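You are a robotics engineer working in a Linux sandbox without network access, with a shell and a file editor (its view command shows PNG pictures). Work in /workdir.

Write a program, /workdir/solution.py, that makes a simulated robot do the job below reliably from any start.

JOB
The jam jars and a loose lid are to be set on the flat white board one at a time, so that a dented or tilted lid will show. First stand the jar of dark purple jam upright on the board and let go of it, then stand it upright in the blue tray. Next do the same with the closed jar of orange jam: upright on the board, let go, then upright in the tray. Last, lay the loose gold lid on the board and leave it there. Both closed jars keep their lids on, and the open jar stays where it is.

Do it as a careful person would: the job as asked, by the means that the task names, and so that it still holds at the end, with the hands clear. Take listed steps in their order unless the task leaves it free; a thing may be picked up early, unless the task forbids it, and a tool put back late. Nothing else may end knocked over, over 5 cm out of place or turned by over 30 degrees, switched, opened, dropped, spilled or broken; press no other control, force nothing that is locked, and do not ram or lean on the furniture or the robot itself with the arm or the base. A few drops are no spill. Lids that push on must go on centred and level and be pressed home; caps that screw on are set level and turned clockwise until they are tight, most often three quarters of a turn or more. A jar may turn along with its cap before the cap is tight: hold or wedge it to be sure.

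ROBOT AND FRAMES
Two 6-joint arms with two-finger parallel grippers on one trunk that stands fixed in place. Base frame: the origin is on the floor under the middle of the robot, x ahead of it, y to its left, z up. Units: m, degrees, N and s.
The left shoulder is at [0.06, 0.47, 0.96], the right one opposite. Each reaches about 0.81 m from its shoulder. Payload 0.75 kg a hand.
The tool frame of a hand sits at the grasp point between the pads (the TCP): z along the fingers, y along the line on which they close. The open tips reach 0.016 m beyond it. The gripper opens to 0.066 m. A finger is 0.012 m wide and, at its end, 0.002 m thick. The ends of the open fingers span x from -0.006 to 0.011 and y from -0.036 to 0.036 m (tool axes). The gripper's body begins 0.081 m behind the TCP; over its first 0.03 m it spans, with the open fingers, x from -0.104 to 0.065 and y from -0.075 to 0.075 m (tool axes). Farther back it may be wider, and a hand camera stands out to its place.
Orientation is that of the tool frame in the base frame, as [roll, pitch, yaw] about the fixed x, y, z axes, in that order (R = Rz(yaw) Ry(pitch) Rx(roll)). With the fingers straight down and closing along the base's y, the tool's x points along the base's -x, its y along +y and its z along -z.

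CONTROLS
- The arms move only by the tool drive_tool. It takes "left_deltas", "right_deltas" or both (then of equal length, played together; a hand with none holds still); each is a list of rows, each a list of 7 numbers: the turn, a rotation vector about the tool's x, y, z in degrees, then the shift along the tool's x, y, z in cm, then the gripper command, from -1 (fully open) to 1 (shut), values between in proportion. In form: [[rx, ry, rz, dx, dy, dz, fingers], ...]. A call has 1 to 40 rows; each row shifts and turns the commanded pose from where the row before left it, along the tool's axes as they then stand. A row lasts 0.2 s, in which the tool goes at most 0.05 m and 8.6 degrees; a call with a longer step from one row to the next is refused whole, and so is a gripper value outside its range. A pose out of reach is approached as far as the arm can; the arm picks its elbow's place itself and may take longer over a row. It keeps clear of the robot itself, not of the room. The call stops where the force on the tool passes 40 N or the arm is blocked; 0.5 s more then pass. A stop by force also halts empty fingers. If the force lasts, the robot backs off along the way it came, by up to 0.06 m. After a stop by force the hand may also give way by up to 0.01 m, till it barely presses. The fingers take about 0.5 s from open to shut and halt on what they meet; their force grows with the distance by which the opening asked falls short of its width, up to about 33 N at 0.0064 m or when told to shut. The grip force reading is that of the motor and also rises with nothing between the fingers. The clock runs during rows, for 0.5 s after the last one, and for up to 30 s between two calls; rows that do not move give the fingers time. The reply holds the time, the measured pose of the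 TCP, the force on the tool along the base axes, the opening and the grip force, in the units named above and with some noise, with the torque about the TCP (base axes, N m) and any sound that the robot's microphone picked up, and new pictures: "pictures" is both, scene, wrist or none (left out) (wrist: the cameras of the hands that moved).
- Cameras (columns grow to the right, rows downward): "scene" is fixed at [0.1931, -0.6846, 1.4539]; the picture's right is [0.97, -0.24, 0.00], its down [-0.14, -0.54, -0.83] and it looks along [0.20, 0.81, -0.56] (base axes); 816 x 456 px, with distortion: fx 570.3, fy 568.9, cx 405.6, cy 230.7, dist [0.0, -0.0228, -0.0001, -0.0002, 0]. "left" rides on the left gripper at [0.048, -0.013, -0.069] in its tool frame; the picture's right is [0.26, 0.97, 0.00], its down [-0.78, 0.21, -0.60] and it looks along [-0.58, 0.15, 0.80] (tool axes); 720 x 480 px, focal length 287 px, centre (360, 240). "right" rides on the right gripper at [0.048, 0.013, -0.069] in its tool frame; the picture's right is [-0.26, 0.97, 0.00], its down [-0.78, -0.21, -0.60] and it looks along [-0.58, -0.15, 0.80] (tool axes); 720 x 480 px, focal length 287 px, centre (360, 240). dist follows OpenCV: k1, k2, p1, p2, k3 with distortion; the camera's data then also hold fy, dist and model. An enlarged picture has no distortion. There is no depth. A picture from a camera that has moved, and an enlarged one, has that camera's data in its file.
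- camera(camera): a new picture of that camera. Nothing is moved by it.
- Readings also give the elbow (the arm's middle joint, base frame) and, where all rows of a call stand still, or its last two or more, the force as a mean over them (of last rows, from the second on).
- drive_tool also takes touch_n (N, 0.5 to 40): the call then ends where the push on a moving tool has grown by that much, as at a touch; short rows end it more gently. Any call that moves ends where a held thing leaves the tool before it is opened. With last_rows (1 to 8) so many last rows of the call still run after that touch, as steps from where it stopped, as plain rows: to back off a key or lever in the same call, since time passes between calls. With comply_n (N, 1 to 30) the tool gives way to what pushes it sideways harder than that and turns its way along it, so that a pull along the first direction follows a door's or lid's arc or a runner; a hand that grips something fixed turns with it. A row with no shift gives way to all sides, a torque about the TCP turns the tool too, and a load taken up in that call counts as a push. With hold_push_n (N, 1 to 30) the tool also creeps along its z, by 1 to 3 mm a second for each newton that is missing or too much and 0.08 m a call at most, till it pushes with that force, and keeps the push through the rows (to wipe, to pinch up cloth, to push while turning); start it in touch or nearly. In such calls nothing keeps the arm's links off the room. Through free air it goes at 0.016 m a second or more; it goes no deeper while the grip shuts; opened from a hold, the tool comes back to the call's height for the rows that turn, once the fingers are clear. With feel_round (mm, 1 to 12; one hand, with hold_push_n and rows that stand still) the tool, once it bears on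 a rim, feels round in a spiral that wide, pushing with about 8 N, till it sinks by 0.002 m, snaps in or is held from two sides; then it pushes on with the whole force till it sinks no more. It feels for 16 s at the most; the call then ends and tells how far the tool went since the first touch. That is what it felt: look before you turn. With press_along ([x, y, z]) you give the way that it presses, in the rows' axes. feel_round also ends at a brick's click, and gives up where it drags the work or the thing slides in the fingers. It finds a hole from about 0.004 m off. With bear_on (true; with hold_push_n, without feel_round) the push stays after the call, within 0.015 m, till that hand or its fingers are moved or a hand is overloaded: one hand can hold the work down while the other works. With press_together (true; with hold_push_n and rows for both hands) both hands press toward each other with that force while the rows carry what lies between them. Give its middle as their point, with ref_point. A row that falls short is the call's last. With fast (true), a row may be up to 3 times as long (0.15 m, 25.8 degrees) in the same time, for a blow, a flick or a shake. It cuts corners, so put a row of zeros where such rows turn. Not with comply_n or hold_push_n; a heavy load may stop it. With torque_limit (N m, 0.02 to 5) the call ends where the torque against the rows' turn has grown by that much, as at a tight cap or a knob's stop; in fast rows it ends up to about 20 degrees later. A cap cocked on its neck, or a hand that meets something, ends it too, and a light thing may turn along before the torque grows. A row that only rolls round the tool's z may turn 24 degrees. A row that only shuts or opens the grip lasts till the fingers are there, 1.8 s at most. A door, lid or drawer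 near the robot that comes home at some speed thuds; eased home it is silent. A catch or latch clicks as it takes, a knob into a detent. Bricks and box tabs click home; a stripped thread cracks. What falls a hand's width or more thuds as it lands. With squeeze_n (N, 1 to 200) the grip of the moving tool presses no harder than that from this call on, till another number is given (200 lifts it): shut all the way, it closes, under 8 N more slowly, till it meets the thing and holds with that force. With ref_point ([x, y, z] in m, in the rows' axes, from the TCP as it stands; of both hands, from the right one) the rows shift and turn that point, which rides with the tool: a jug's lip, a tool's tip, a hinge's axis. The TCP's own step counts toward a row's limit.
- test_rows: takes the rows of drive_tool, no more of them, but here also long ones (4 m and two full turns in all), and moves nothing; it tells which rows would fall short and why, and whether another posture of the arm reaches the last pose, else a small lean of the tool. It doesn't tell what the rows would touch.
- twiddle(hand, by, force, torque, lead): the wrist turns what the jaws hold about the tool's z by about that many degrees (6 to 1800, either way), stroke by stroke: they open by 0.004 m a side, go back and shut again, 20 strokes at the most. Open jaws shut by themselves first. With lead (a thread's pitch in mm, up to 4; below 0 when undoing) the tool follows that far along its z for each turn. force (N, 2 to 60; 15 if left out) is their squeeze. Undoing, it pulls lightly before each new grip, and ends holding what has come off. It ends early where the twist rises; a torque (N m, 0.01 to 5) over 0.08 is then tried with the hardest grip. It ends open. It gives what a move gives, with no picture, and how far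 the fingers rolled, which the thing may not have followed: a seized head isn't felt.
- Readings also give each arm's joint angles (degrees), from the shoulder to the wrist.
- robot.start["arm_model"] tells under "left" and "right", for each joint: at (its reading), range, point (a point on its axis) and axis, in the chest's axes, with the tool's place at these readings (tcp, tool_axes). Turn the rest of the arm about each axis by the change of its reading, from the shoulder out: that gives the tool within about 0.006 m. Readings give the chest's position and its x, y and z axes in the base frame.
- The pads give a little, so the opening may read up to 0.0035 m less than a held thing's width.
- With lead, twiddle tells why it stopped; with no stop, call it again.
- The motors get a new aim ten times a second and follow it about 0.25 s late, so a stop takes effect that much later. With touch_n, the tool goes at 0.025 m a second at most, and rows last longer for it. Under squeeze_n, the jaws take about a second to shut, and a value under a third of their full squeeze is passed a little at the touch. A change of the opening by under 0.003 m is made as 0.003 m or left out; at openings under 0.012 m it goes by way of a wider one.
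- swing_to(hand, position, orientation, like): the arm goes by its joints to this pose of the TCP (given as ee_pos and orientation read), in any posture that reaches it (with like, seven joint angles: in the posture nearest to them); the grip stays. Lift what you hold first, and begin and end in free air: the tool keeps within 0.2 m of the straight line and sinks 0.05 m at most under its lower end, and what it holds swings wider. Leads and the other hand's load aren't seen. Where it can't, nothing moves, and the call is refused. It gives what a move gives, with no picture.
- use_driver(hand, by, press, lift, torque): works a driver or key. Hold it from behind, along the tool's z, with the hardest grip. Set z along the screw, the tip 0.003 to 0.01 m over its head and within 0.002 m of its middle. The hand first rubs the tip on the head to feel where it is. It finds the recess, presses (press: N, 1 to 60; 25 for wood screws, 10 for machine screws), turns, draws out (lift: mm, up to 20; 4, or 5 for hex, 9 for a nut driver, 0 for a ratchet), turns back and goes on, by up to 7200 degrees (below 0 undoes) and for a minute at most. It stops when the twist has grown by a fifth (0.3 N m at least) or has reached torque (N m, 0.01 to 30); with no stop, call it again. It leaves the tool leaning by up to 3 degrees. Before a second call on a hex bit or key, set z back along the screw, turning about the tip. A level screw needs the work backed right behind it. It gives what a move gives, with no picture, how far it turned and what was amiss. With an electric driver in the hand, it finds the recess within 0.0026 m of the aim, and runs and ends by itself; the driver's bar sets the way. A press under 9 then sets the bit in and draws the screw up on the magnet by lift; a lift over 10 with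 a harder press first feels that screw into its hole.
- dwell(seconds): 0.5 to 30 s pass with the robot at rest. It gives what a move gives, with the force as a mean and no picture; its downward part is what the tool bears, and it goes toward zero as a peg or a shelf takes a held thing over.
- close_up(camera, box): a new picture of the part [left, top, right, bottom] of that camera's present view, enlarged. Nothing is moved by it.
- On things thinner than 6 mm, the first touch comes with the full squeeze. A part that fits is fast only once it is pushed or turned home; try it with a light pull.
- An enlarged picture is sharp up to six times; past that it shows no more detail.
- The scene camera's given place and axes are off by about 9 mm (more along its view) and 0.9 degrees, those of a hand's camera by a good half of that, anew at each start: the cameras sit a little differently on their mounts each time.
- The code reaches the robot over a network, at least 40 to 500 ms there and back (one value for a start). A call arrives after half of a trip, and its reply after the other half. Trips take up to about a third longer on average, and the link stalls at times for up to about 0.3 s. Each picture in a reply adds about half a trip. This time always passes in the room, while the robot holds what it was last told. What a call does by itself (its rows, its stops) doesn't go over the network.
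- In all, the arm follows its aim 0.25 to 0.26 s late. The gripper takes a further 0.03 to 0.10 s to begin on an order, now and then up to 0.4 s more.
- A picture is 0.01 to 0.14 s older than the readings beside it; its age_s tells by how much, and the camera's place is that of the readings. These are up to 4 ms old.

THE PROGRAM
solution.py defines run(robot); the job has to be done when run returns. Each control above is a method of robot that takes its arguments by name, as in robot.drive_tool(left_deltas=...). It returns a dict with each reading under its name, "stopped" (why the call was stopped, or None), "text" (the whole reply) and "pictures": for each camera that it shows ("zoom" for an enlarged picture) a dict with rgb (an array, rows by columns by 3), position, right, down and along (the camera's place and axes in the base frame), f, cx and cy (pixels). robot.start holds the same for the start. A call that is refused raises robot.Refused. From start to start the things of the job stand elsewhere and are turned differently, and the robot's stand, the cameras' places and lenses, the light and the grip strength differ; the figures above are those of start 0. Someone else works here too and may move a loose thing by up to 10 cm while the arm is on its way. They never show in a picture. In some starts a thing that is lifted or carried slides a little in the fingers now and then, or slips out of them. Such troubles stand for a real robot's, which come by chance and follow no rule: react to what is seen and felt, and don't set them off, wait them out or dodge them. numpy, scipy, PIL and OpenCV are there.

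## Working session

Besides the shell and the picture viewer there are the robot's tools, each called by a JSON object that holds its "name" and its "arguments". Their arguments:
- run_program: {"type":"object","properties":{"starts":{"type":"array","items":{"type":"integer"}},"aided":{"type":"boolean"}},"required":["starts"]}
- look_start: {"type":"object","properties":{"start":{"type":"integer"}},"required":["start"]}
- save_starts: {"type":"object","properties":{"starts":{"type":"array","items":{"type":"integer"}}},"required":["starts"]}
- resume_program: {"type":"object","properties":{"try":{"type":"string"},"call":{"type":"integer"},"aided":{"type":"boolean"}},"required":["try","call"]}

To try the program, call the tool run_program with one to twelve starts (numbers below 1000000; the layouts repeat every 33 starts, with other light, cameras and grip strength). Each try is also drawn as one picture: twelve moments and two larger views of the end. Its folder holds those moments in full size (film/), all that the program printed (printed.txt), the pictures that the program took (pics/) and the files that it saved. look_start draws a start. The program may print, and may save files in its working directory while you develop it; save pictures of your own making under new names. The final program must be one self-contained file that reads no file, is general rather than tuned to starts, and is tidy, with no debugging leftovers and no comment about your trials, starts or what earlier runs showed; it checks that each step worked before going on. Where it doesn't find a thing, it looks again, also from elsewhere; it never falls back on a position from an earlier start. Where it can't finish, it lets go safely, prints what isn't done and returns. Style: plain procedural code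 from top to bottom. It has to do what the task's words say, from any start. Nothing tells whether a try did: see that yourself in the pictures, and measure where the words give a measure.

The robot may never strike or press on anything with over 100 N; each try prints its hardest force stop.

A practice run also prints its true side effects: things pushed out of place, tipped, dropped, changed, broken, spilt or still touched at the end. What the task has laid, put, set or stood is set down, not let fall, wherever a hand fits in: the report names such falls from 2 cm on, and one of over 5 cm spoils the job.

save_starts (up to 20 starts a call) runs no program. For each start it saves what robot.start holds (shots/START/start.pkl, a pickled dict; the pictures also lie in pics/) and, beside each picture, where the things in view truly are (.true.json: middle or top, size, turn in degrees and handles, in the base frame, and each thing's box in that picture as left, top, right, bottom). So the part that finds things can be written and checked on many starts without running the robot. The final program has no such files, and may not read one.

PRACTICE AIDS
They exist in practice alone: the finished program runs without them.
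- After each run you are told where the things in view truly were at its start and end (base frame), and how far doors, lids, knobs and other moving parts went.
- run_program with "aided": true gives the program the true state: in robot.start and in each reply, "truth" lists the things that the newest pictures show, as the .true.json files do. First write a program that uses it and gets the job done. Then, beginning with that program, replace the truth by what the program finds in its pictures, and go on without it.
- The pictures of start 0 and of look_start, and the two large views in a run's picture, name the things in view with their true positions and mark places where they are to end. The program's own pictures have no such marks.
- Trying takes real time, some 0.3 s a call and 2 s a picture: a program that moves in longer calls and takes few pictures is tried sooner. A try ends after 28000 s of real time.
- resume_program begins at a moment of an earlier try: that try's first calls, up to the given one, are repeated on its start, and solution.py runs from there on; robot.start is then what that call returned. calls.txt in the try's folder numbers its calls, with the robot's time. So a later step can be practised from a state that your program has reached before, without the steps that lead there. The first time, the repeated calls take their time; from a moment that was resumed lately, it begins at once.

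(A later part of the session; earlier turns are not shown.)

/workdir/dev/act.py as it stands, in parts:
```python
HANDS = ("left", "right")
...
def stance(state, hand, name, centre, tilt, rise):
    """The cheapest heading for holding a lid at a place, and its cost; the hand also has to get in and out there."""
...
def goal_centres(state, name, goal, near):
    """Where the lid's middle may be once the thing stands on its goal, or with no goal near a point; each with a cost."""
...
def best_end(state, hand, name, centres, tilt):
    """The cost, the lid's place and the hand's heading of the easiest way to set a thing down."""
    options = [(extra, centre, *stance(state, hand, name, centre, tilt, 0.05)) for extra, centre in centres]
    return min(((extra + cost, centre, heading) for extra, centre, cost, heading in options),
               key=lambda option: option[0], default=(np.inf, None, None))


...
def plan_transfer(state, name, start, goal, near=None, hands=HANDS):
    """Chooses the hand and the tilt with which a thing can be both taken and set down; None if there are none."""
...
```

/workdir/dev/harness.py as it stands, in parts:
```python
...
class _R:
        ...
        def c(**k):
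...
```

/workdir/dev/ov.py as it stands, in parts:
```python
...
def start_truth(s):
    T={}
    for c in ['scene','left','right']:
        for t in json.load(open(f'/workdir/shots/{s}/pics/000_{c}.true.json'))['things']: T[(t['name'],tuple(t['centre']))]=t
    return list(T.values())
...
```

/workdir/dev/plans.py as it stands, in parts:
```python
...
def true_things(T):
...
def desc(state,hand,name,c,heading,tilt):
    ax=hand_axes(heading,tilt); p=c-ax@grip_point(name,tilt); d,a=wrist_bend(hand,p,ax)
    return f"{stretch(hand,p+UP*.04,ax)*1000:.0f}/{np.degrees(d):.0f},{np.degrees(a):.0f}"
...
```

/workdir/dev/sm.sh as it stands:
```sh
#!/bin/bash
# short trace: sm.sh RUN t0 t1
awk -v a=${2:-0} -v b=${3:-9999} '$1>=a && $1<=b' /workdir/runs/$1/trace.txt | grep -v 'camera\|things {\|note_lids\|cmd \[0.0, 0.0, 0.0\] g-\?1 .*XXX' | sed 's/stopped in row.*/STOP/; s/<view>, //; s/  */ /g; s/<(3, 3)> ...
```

```bash
cd /workdir; cat > /tmp/a.py <<'E'
import sys; sys.path.insert(0,'/workdir/dev')
from plans import *
for s in (2,18,10,16,11):
    st={'things':true_things(start_truth(s)),'setbacks':dict.fromkeys(HANDS,0)}
    for name,goal in [("purple","board"),("purple","tray"),("orange","board"),("orange","tray")]:
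        start=st['things'][name]; out=[]
        for h in HANDS if name=='orange' else ():
            pl=plan_transfer(st,name,start,goal,None,[h])
            if pl:
                t=pl['tilt']; c0,_=stance(st,h,name,start,t,.04); cost,end,eh=best_end(st,h,name,goal_centres(st,name,goal,None),t)
                out.append(f"{h[0]}{np.degrees(t):.0f} {desc(st,h,name,start,pl['heading'],t)}>{desc(st,h,name,end,eh,t)} cost {c0:.1f}+{cost:.1f}+{((np.degrees(t)-30)/14)**2:.1f}")
        if out: print(s,goal,out)
        pl=plan_transfer(st,name,start,goal); st['things'][name]=best_end(st,pl['hand'],name,goal_centres(st,name,goal,None),pl['tilt'])[1]
E
python3 /tmp/a.py; export W=130; dev/sm.sh 011_start18 420 476 | grep '# *[0-9]* l cmd' | grep -v 'cmd \[0.0,0.0,0.0\]' | cut -c1-110 | head -24;  dev/sm.sh 011_start35 371 412 | grep '# *[0-9]* r cmd' | grep -v 'cmd \[0.0,0.0,0.0\]' | cut -c1-125
```

```text
2 board ['l60 506/6,14>401/0,30 cost 0.6+1.3+4.6', 'r56 389/-2,14>535/16,-0 cost 0.7+3.5+3.4']
2 tray ['l64 426/5,43>551/8,14 cost 2.1+16.5+5.9', 'r64 519/4,15>543/7,-14 cost 1.0+12.5+5.9']
18 board ['l64 524/3,15>385/3,44 cost 1.6+2.1+5.9', 'r56 404/-0,14>512/12,0 cost 0.6+0.3+3.4']
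18 tray ['l64 385/3,44>540/6,14 cost 2.1+11.8+5.9', 'r60 505/7,14>539/10,-0 cost 0.6+9.5+4.6']
10 board ['l52 489/13,0>359/5,14 cost 0.2+0.6+2.5', 'r36 376/24,0>507/35,-0 cost 0.0+0.0+0.2']
10 tray ['l56 346/-2,15>523/14,13 cost 0.7+5.0+3.4', 'r44 477/23,-0>506/25,0 cost 0.0+0.5+1.0']
16 board ['l64 568/11,0>449/-1,30 cost 14.8+1.4+5.9', 'r32 429/31,-0>509/39,-0 cost 0.0+0.0+0.0']
16 tray ['l48 474/18,0>507/21,-0 cost 0.0+5.0+1.7', 'r64 425/-3,-31>581/15,-0 cost 1.6+31.7+5.9']
11 board ['l48 494/19,-0>403/12,-0 cost 0.0+0.5+1.7', 'r60 405/-1,30>532/10,0 cost 1.4+2.7+4.6']
11 tray ['l48 403/12,-0>518/22,0 cost 0.5+1.5+1.7', 'r64 527/5,15>556/9,-0 cost 1.9+11.6+5.9']
420.0 #324 l cmd [-8.6,6.2,-0.5] g-1 at [0.3921,0.0905,0.9518] F [5.9,-9.4,-1.6] q [18,110,-86,49] gap 0.066 0
421.2 #325 l cmd [-1.2,-0.9,8.9] g-1 at [0.3898,0.0905,0.9539] F [5.2,-8.4,-5.4] q [18,110,-86,49] gap 0.066 0
424.3 #328 l cmd [3.7,-3.3,7.2] g-1 at [0.3914,0.0889,0.9589] F [-1.3,-0.2,-9.1] q [17,110,-87,49] gap 0.066 0
427.3 #331 l cmd [-0.9,1.1,-6.4] g-1 at [0.3914,0.0891,0.9594] F [1.4,-0.1,-3.2] q [17,110,-86,49] gap 0.066 0
428.3 #332 l cmd [-1.2,0.6,-7.5] g-1 at [0.3915,0.0885,0.9601] F [3.1,-4.6,1.8] q [17,110,-87,49] gap 0.066 0.
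431.3 #335 l cmd [-1.3,2.3,-7.4] g-1 at [0.3913,0.0894,0.9582] F [2.7,-3.1,4.4] q [17,110,-86,49] gap 0.066 0.
432.3 #336 l cmd [-0.6,0.2,-2.1] g-1 at [0.3905,0.0903,0.9553] F [3.4,-1.6,6.0] q [18,111,-87,49] gap 0.066 0.
438.6 #341 l cmd [2.9,-4.9,31.4] g1 at [0.3885,0.0905,0.9553] F [-1.1,1.2,-14.4] q [17,110,-84,50] gap 0.0601 
439.8 #342 l cmd [2.3,-0.8,13.5] g1 at [0.3903,0.0893,0.9675] F [0.5,-4.5,-13.2] q [16,110,-85,49] gap 0.0601 
443.9 #346 l cmd [32.8,-15.3,-12.8] g1 at [0.4234,0.0751,0.9756] F [-9.6,14.6,-4.5] q [18,105,-86,44] gap 0.06
448.5 #350 l cmd [48.7,-26.0,16.1] g1 at [0.4728,0.0516,0.9906] F [-11.6,15.3,-5.1] q [22,95,-82,34] gap 0.060
452.4 #354 l cmd [22.3,-8.4,2.9] g1 at [0.495,0.0431,0.9925] F [-13.3,15.3,-4.8] q [25,90,-80,31] gap 0.0601 1
459.4 #358 l cmd [88.1,-48.1,-0.5] g1 at [0.5879,0.0031,0.9905] F [-16.8,18.7,-2.1] q [40,64,-46,19] gap 0.059
460.8 #359 l cmd [-3.4,1.2,5.4] g1 at [0.5903,0.004,0.9917] F [8.8,-10.1,-2.6] q [40,64,-51,19] gap 0.0598 13.
464.9 #363 l cmd [-1.7,-0.4,-13.8] g1 at [0.5886,0.0046,0.9844] F [5.9,-6.6,-1.4] q [40,66,-58,17] gap 0.0598 
466.8 #364 l cmd [-1.0,-1.1,-18.7] g1 at [0.5866,0.0026,0.9712] F [-2.2,2.4,0.4] q [41,66,-57,16] gap 0.0598 1
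468.4 #365 l cmd [1.5,1.7,-9.8] g1 at [0.5882,0.0036,0.9642] F [2.9,-3.9,0.3] q [42,67,-64,16] gap 0.0598 12.9
469.8 #366 l cmd [-1.4,-0.2,-8.2] g1 at [0.5862,0.0026,0.955] F [2.3,-4.7,1.3] q [42,68,-66,15] gap 0.0598 12.
471.1 #367 l cmd [0.3,0.9,-4.7] g1 at [0.5853,0.0036,0.9459] F [-8.8,11.7,1.8] q [43,68,-65,15] gap 0.0598 12.
472.1 #368 l cmd [-0.9,-0.6,-3.9] g1 at [0.5871,0.0041,0.9468] F [1.9,-3.4,0.2] q [43,68,-70,15] gap 0.0598 12
473.2 #369 l cmd [-0.7,-0.6,-2.9] g1 at [0.5866,0.0034,0.9453] F [-2.6,2.6,1.7] q [43,68,-70,14] gap 0.0598 12
474.2 #370 l cmd [1.4,0.5,-0.6] g1 at [0.5868,0.0039,0.9453] F [-7.1,9.9,3.8] q [43,68,-70,15] gap 0.0598 13.1
475.3 #371 l cmd [0.2,-0.2,-2.3] g1 at [0.5873,0.0039,0.9454] F [-6.7,11.4,5.0] q [43,68,-70,15] gap 0.0598 13
373.3 #272 r cmd [4.8,6.8,14.0] g1 at [0.4513,0.0926,0.9618] F [-14.9,-16.1,0.2] q [38,72,65,17] gap 0.0594 21.4 
375.4 #273 r cmd [4.8,-0.5,26.4] g1 at [0.4544,0.0949,0.9671] F [-0.8,-0.1,-5.6] q [38,72,67,16] gap 0.0594 21.7 
376.6 #274 r cmd [-2.4,-4.0,0.6] g1 at [0.4548,0.0921,0.962] F [9.3,11.9,-12.3] q [38,72,65,16] gap 0.0594 22.7 
378.3 #275 r cmd [-2.4,1.6,12.2] g1 at [0.4544,0.0921,0.9629] F [18.5,22.1,-15.1] q [38,72,66,16] gap 0.0594 21.7 
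380.0 #276 r cmd [-0.1,1.2,12.5] g1 at [0.4533,0.0928,0.9637] F [17.2,21.7,-17.7] q [38,72,67,16] gap 0.0591 21.3 
381.7 #277 r cmd [1.3,0.7,12.2] g1 at [0.4529,0.0926,0.964] F [12.0,15.2,-21.5] q [38,72,66,16] gap 0.0591 21.3 
383.2 #278 r cmd [1.2,0.5,10.5] g1 at [0.4537,0.0926,0.9662] F [12.2,15.2,-24.8] q [38,72,66,16] gap 0.0591 20.4 
385.0 #279 r cmd [-0.2,0.4,7.9] g1 at [0.4534,0.0944,0.9702] F [-2.0,-1.0,-1.2] q [38,72,68,16] gap 0.0591 21.7 STOP
390.6 #283 r cmd [36.2,-33.7,11.2] g1 at [0.4865,0.0691,0.9604] F [12.2,12.7,-10.1] q [38,73,53,10] gap 0.0591 21.7 
392.3 #284 r cmd [4.3,-3.1,14.1] g1 at [0.4938,0.0629,0.9612] F [18.3,16.0,-15.4] q [38,74,54,10] gap 0.0591 21.7 
394.2 #285 r cmd [-4.8,6.4,16.2] g1 at [0.4915,0.0635,0.961] F [5.4,8.4,-16.2] q [38,74,52,10] gap 0.0591 21.0 
395.9 #286 r cmd [-0.1,2.3,13.7] g1 at [0.4892,0.0662,0.964] F [8.4,12.1,-18.2] q [38,73,54,10] gap 0.0591 21.8 
397.5 #287 r cmd [3.3,-1.5,10.5] g1 at [0.4912,0.0663,0.9677] F [10.3,12.3,-22.5] q [38,73,55,10] gap 0.0591 21.2 
398.7 #288 r cmd [-0.9,-0.6,5.8] g1 at [0.4911,0.066,0.9682] F [15.9,18.9,-24.1] q [37,73,53,10] gap 0.0591 21.7 
400.1 #289 r cmd [0.1,-0.5,5.5] g1 at [0.4906,0.0668,0.9692] F [-2.5,-0.1,0.7] q [37,73,55,10] gap 0.0591 21.1 STOP
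402.0 #290 r cmd [-0.7,-1.3,12.7] g1 at [0.4916,0.0651,0.9666] F [11.6,7.6,-6.2] q [37,73,52,10] gap 0.0591 21.8 
407.4 #294 r cmd [8.4,-1.1,38.2] g1 at [0.4953,0.0624,0.9704] F [1.5,4.7,-16.5] q [37,72,37,12] gap 0.0591 21.8 
409.6 #295 r cmd [1.1,0.0,28.4] g1 at [0.498,0.0615,0.9744] F [13.5,14.2,-25.5] q [37,71,34,12] gap 0.0591 21.0 
411.1 #296 r cmd [-2.6,-0.6,20.9] g1 at [0.4957,0.0639,0.9765] F [2.0,4.1,-0.1] q [37,71,39,12] gap 0.0591 21.5 STOP
```

```bash
cd /workdir; cat > dev/jumps.py <<'E'
import pickle,glob,numpy as np,sys
for f in sorted(glob.glob(f'/workdir/runs/{sys.argv[1]}*/log.pkl')):
    D=pickle.load(open(f,'rb')); T0=D.get('truth')
    if not T0: continue
    known={}; out=[]; held=-99
    def upd(T,n):
        for t in T:
            k=t['name'][:4]; c=np.array(t['centre'])
            if k=='lid' and c[2]>.9 or k not in('blue','apri','lid','mela','hard'): continue
            L=known.setdefault(k,[]); 
            if L and min(np.linalg.norm(c-x) for x in L)>.012 and n-held>3 and not(k=='apri' and len(L)<2): out.append(f'#{n} {k} {min(L,key=lambda x:np.linalg.norm(c-x)).tolist()}->{c.tolist()}')
            if not L or min(np.linalg.norm(c-x) for x in L)>.003: L.append(c)
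    upd(T0,0)
    for e in D['log']:
        if e[0]=='move' and e[4][-1,6]>-.9: held=e[2]
        if e[0]=='pic' and e[5]: upd(e[5],e[2])
    if out: print(f.split('/')[-2],'nsurvey',D.get('nsurvey'),out[:4])
E
python3 dev/jumps.py 007; python3 dev/jumps.py 01
```

```text
007_start11 nsurvey 13 ['#117 blue [0.44, 0.116, 0.919]->[0.442, 0.114, 0.907]', '#184 blue [0.633, 0.169, 0.94]->[0.639, 0.173, 0.895]', '#386 apri [0.573, 0.06, 0.945]->[0.576, 0.059, 0.895]']
007_start12 nsurvey 12 ['#105 blue [0.344, 0.159, 0.919]->[0.343, 0.156, 0.907]', '#179 blue [0.638, 0.209, 0.945]->[0.637, 0.211, 0.895]', '#256 apri [0.347, 0.161, 0.922]->[0.348, 0.16, 0.907]', '#340 apri [0.63, 0.111, 0.945]->[0.628, 0.112, 0.895]']
007_start2 nsurvey 12 ['#105 blue [0.446, 0.094, 0.921]->[0.442, 0.094, 0.907]', '#255 blue [0.646, 0.126, 0.944]->[0.647, 0.125, 0.895]', '#400 apri [0.447, 0.093, 0.92]->[0.446, 0.09, 0.907]']
007_start3 nsurvey 12 ['#133 blue [0.344, 0.079, 0.92]->[0.345, 0.079, 0.907]', '#205 blue [0.626, 0.175, 0.944]->[0.628, 0.176, 0.895]', '#272 apri [0.348, 0.087, 0.923]->[0.35, 0.087, 0.907]', '#345 apri [0.584, 0.057, 0.945]->[0.584, 0.059, 0.895]']
007_start4 nsurvey 15 ['#177 blue [0.339, 0.142, 0.919]->[0.339, 0.143, 0.907]', '#256 blue [0.64, 0.292, 0.941]->[0.64, 0.292, 0.895]', '#325 apri [0.341, 0.146, 0.92]->[0.343, 0.142, 0.907]', '#403 apri [0.627, 0.144, 0.948]->[0.629, 0.145, 0.895]']
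007_start6 nsurvey 13 ['#126 blue [0.39, 0.114, 0.92]->[0.389, 0.112, 0.907]', '#199 blue [0.624, 0.122, 0.945]->[0.624, 0.124, 0.895]', '#275 apri [0.389, 0.111, 0.922]->[0.388, 0.112, 0.907]', '#348 apri [0.548, 0.034, 0.944]->[0.55, 0.034, 0.895]']
007_start7 nsurvey 13 ['#120 blue [0.342, 0.14, 0.92]->[0.344, 0.141, 0.907]', '#196 blue [0.58, 0.265, 0.945]->[0.579, 0.264, 0.895]', '#274 apri [0.341, 0.144, 0.922]->[0.343, 0.144, 0.907]', '#353 apri [0.597, 0.141, 0.946]->[0.594, 0.141, 0.895]']
010_start12 nsurvey 15 ['#123 blue [0.346, 0.161, 0.921]->[0.346, 0.159, 0.907]', '#221 blue [0.635, 0.214, 0.945]->[0.636, 0.214, 0.895]', '#290 apri [0.345, 0.156, 0.919]->[0.347, 0.158, 0.907]', '#370 apri [0.581, 0.135, 0.945]->[0.584, 0.138, 0.895]']
010_start16 nsurvey 14 ['#162 blue [0.406, -0.02, 0.92]->[0.405, -0.022, 0.907]', '#257 blue [0.665, 0.156, 0.947]->[0.667, 0.158, 0.895]', '#317 apri [0.413, -0.045, 0.921]->[0.415, -0.036, 0.907]', '#391 apri [0.403, -0.021, 0.92]->[0.404, -0.02, 0.907]']
010_start17 nsurvey 14 ['#218 blue [0.334, 0.052, 0.938]->[0.334, 0.051, 0.907]', '#480 blue [0.436, 0.11, 0.936]->[0.44, 0.109, 0.891]', '#583 blue [0.317, 0.029, 0.919]->[0.317, 0.028, 0.907]', '#730 blue [0.528, 0.208, 0.915]->[0.515, 0.201, 0.895]']
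010_start18 nsurvey 14 ['#131 blue [0.392, 0.106, 0.921]->[0.389, 0.106, 0.907]', '#214 blue [0.624, 0.135, 0.942]->[0.626, 0.135, 0.895]', '#299 apri [0.384, 0.113, 0.919]->[0.383, 0.114, 0.907]', '#373 apri [-0.435, -0.443, 0.036]->[-0.894, -0.443, 0.036]']
010_start19 nsurvey 15 ['#142 blue [0.336, 0.089, 0.921]->[0.336, 0.091, 0.907]', '#217 blue [0.572, 0.127, 0.945]->[0.572, 0.126, 0.895]', '#284 apri [0.331, 0.091, 0.92]->[0.332, 0.092, 0.907]', '#372 apri [0.495, 0.031, 0.943]->[0.496, 0.031, 0.895]']
010_start35 nsurvey 17 ['#128 blue [0.446, 0.097, 0.922]->[0.449, 0.099, 0.907]', '#221 blue [0.454, 0.008, 0.875]->[0.535, 0.02, 0.875]', '#221 lid [0.461, -0.04, 0.876]->[0.542, -0.027, 0.876]']
010_start4 nsurvey 14 ['#126 blue [0.347, 0.141, 0.921]->[0.347, 0.143, 0.907]', '#221 blue [0.637, 0.296, 0.944]->[0.639, 0.296, 0.895]', '#297 apri [0.345, 0.143, 0.921]->[0.343, 0.145, 0.907]', '#386 apri [0.628, 0.167, 0.947]->[0.629, 0.171, 0.895]']
010_start5 nsurvey 14 ['#113 blue [0.299, -0.033, 0.919]->[0.3, -0.036, 0.907]', '#192 blue [0.53, 0.081, 0.945]->[0.529, 0.081, 0.895]', '#267 apri [0.3, -0.024, 0.92]->[0.298, -0.027, 0.907]', '#346 apri [0.52, -0.031, 0.945]->[0.519, -0.034, 0.895]']
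011_start16 nsurvey 14 ['#111 blue [0.408, -0.017, 0.919]->[0.407, -0.017, 0.907]', '#182 blue [0.666, 0.158, 0.945]->[0.668, 0.159, 0.895]', '#236 apri [0.407, -0.013, 0.927]->[0.408, -0.014, 0.907]', '#298 apri [0.586, 0.108, 0.948]->[0.586, 0.111, 0.895]']
011_start17 nsurvey 14 ['#107 blue [0.332, 0.047, 0.919]->[0.33, 0.047, 0.907]', '#167 blue [0.558, 0.226, 0.945]->[0.557, 0.227, 0.895]', '#218 apri [0.334, 0.053, 0.92]->[0.331, 0.053, 0.907]', '#281 apri [0.574, 0.094, 0.944]->[0.571, 0.095, 0.895]']
011_start18 nsurvey 14 ['#121 blue [0.392, 0.105, 0.922]->[0.391, 0.104, 0.907]', '#186 blue [0.623, 0.133, 0.941]->[0.622, 0.135, 0.895]', '#251 apri [0.386, 0.109, 0.92]->[0.386, 0.111, 0.907]', '#286 apri [0.386, 0.111, 0.907]->[0.412, 0.1, 0.907]']
011_start33 nsurvey 14 ['#103 blue [0.382, 0.05, 0.92]->[0.383, 0.049, 0.907]', '#166 blue [0.562, 0.185, 0.945]->[0.561, 0.186, 0.895]', '#229 apri [0.384, 0.054, 0.922]->[0.383, 0.055, 0.907]', '#284 apri [0.506, 0.039, 0.944]->[0.507, 0.042, 0.895]']
011_start34 nsurvey 14 ['#109 blue [0.36, 0.078, 0.922]->[0.357, 0.077, 0.907]', '#165 blue [0.567, 0.112, 0.943]->[0.568, 0.107, 0.895]', '#218 apri [0.351, 0.082, 0.92]->[0.352, 0.082, 0.907]', '#279 apri [0.532, 0.02, 0.949]->[0.529, 0.014, 0.895]']
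011_start35 nsurvey 15 ['#106 blue [0.448, 0.097, 0.921]->[0.447, 0.096, 0.907]', '#186 blue [0.645, 0.133, 0.94]->[0.645, 0.133, 0.895]', '#250 apri [0.446, 0.102, 0.92]->[0.447, 0.103, 0.907]', '#349 apri [0.621, -0.015, 0.947]->[0.621, -0.016, 0.895]']
011_start36 nsurvey 14 ['#111 blue [0.348, 0.085, 0.921]->[0.348, 0.083, 0.907]', '#184 blue [0.623, 0.175, 0.944]->[0.622, 0.178, 0.895]', '#235 apri [0.353, 0.091, 0.921]->[0.353, 0.091, 0.907]', '#298 apri [0.581, 0.053, 0.946]->[0.582, 0.055, 0.895]']
011_start37 nsurvey 14 ['#117 blue [0.344, 0.142, 0.921]->[0.343, 0.141, 0.907]', '#184 blue [0.636, 0.296, 0.945]->[0.635, 0.296, 0.895]', '#249 apri [0.343, 0.143, 0.921]->[0.343, 0.146, 0.907]', '#319 apri [0.627, 0.167, 0.946]->[0.629, 0.167, 0.895]']
011_start39 nsurvey 14 ['#176 blue [0.599, 0.122, 0.944]->[0.599, 0.124, 0.895]', '#234 apri [0.389, 0.111, 0.924]->[0.388, 0.109, 0.907]', '#291 apri [0.547, 0.026, 0.946]->[0.543, 0.029, 0.895]', '#360 lid [0.392, 0.118, 0.875]->[0.391, 0.118, 0.862]']
011_start40 nsurvey 15 ['#107 blue [0.34, 0.137, 0.929]->[0.339, 0.138, 0.907]', '#165 blue [0.577, 0.265, 0.945]->[0.579, 0.268, 0.895]', '#244 apri [0.342, 0.148, 0.922]->[0.341, 0.148, 0.907]', '#306 apri [0.596, 0.139, 0.945]->[0.596, 0.14, 0.895]']
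011_start44 nsurvey 14 ['#130 blue [0.441, 0.111, 0.919]->[0.44, 0.112, 0.907]', '#192 blue [0.646, 0.196, 0.945]->[0.644, 0.193, 0.895]', '#258 apri [0.439, 0.113, 0.923]->[0.438, 0.112, 0.907]', '#310 apri [0.583, 0.083, 0.943]->[0.581, 0.082, 0.895]']
011_start47 nsurvey 15 ['#129 blue [0.346, 0.114, 0.919]->[0.348, 0.115, 0.907]', '#190 blue [0.58, 0.197, 0.945]->[0.582, 0.199, 0.895]', '#250 apri [0.344, 0.115, 0.922]->[0.346, 0.113, 0.907]', '#310 apri [0.591, 0.068, 0.943]->[0.59, 0.068, 0.895]']
```

```bash
cd /workdir && wc -l dev/*.py && cat build.sh
```

```text
   970 dev/act.py
   753 dev/act_008.py
   943 dev/act_010.py
   970 dev/act_011.py
    27 dev/e1.py
    44 dev/e2.py
    26 dev/e3.py
    46 dev/e4.py
    21 dev/evalf.py
    25 dev/evalnear.py
    47 dev/evalv.py
    35 dev/explib.py
    70 dev/fing.py
    57 dev/harness.py
    17 dev/jumps.py
    30 dev/lag.py
    20 dev/lag2.py
    22 dev/lg.py
    96 dev/mock.py
     9 dev/mont.py
    53 dev/ov.py
    31 dev/plans.py
    12 dev/rep.py
    24 dev/replay.py
    19 dev/selfc.py
  1256 dev/sol_008.py
    23 dev/t.py
    25 dev/torq.py
    43 dev/truepose.py
    40 dev/vis.py
   540 dev/vision.py
   447 dev/vision_008.py
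   540 dev/vision_010.py
   540 dev/vision_011.py
   403 dev/vision_v1.py
  8224 total
#!/bin/bash
cd /workdir; cat dev/vision.py dev/act.py > solution.py; [ "$1" = dev ] && cat dev/harness.py >> solution.py; python3 -m py_compile solution.py
```

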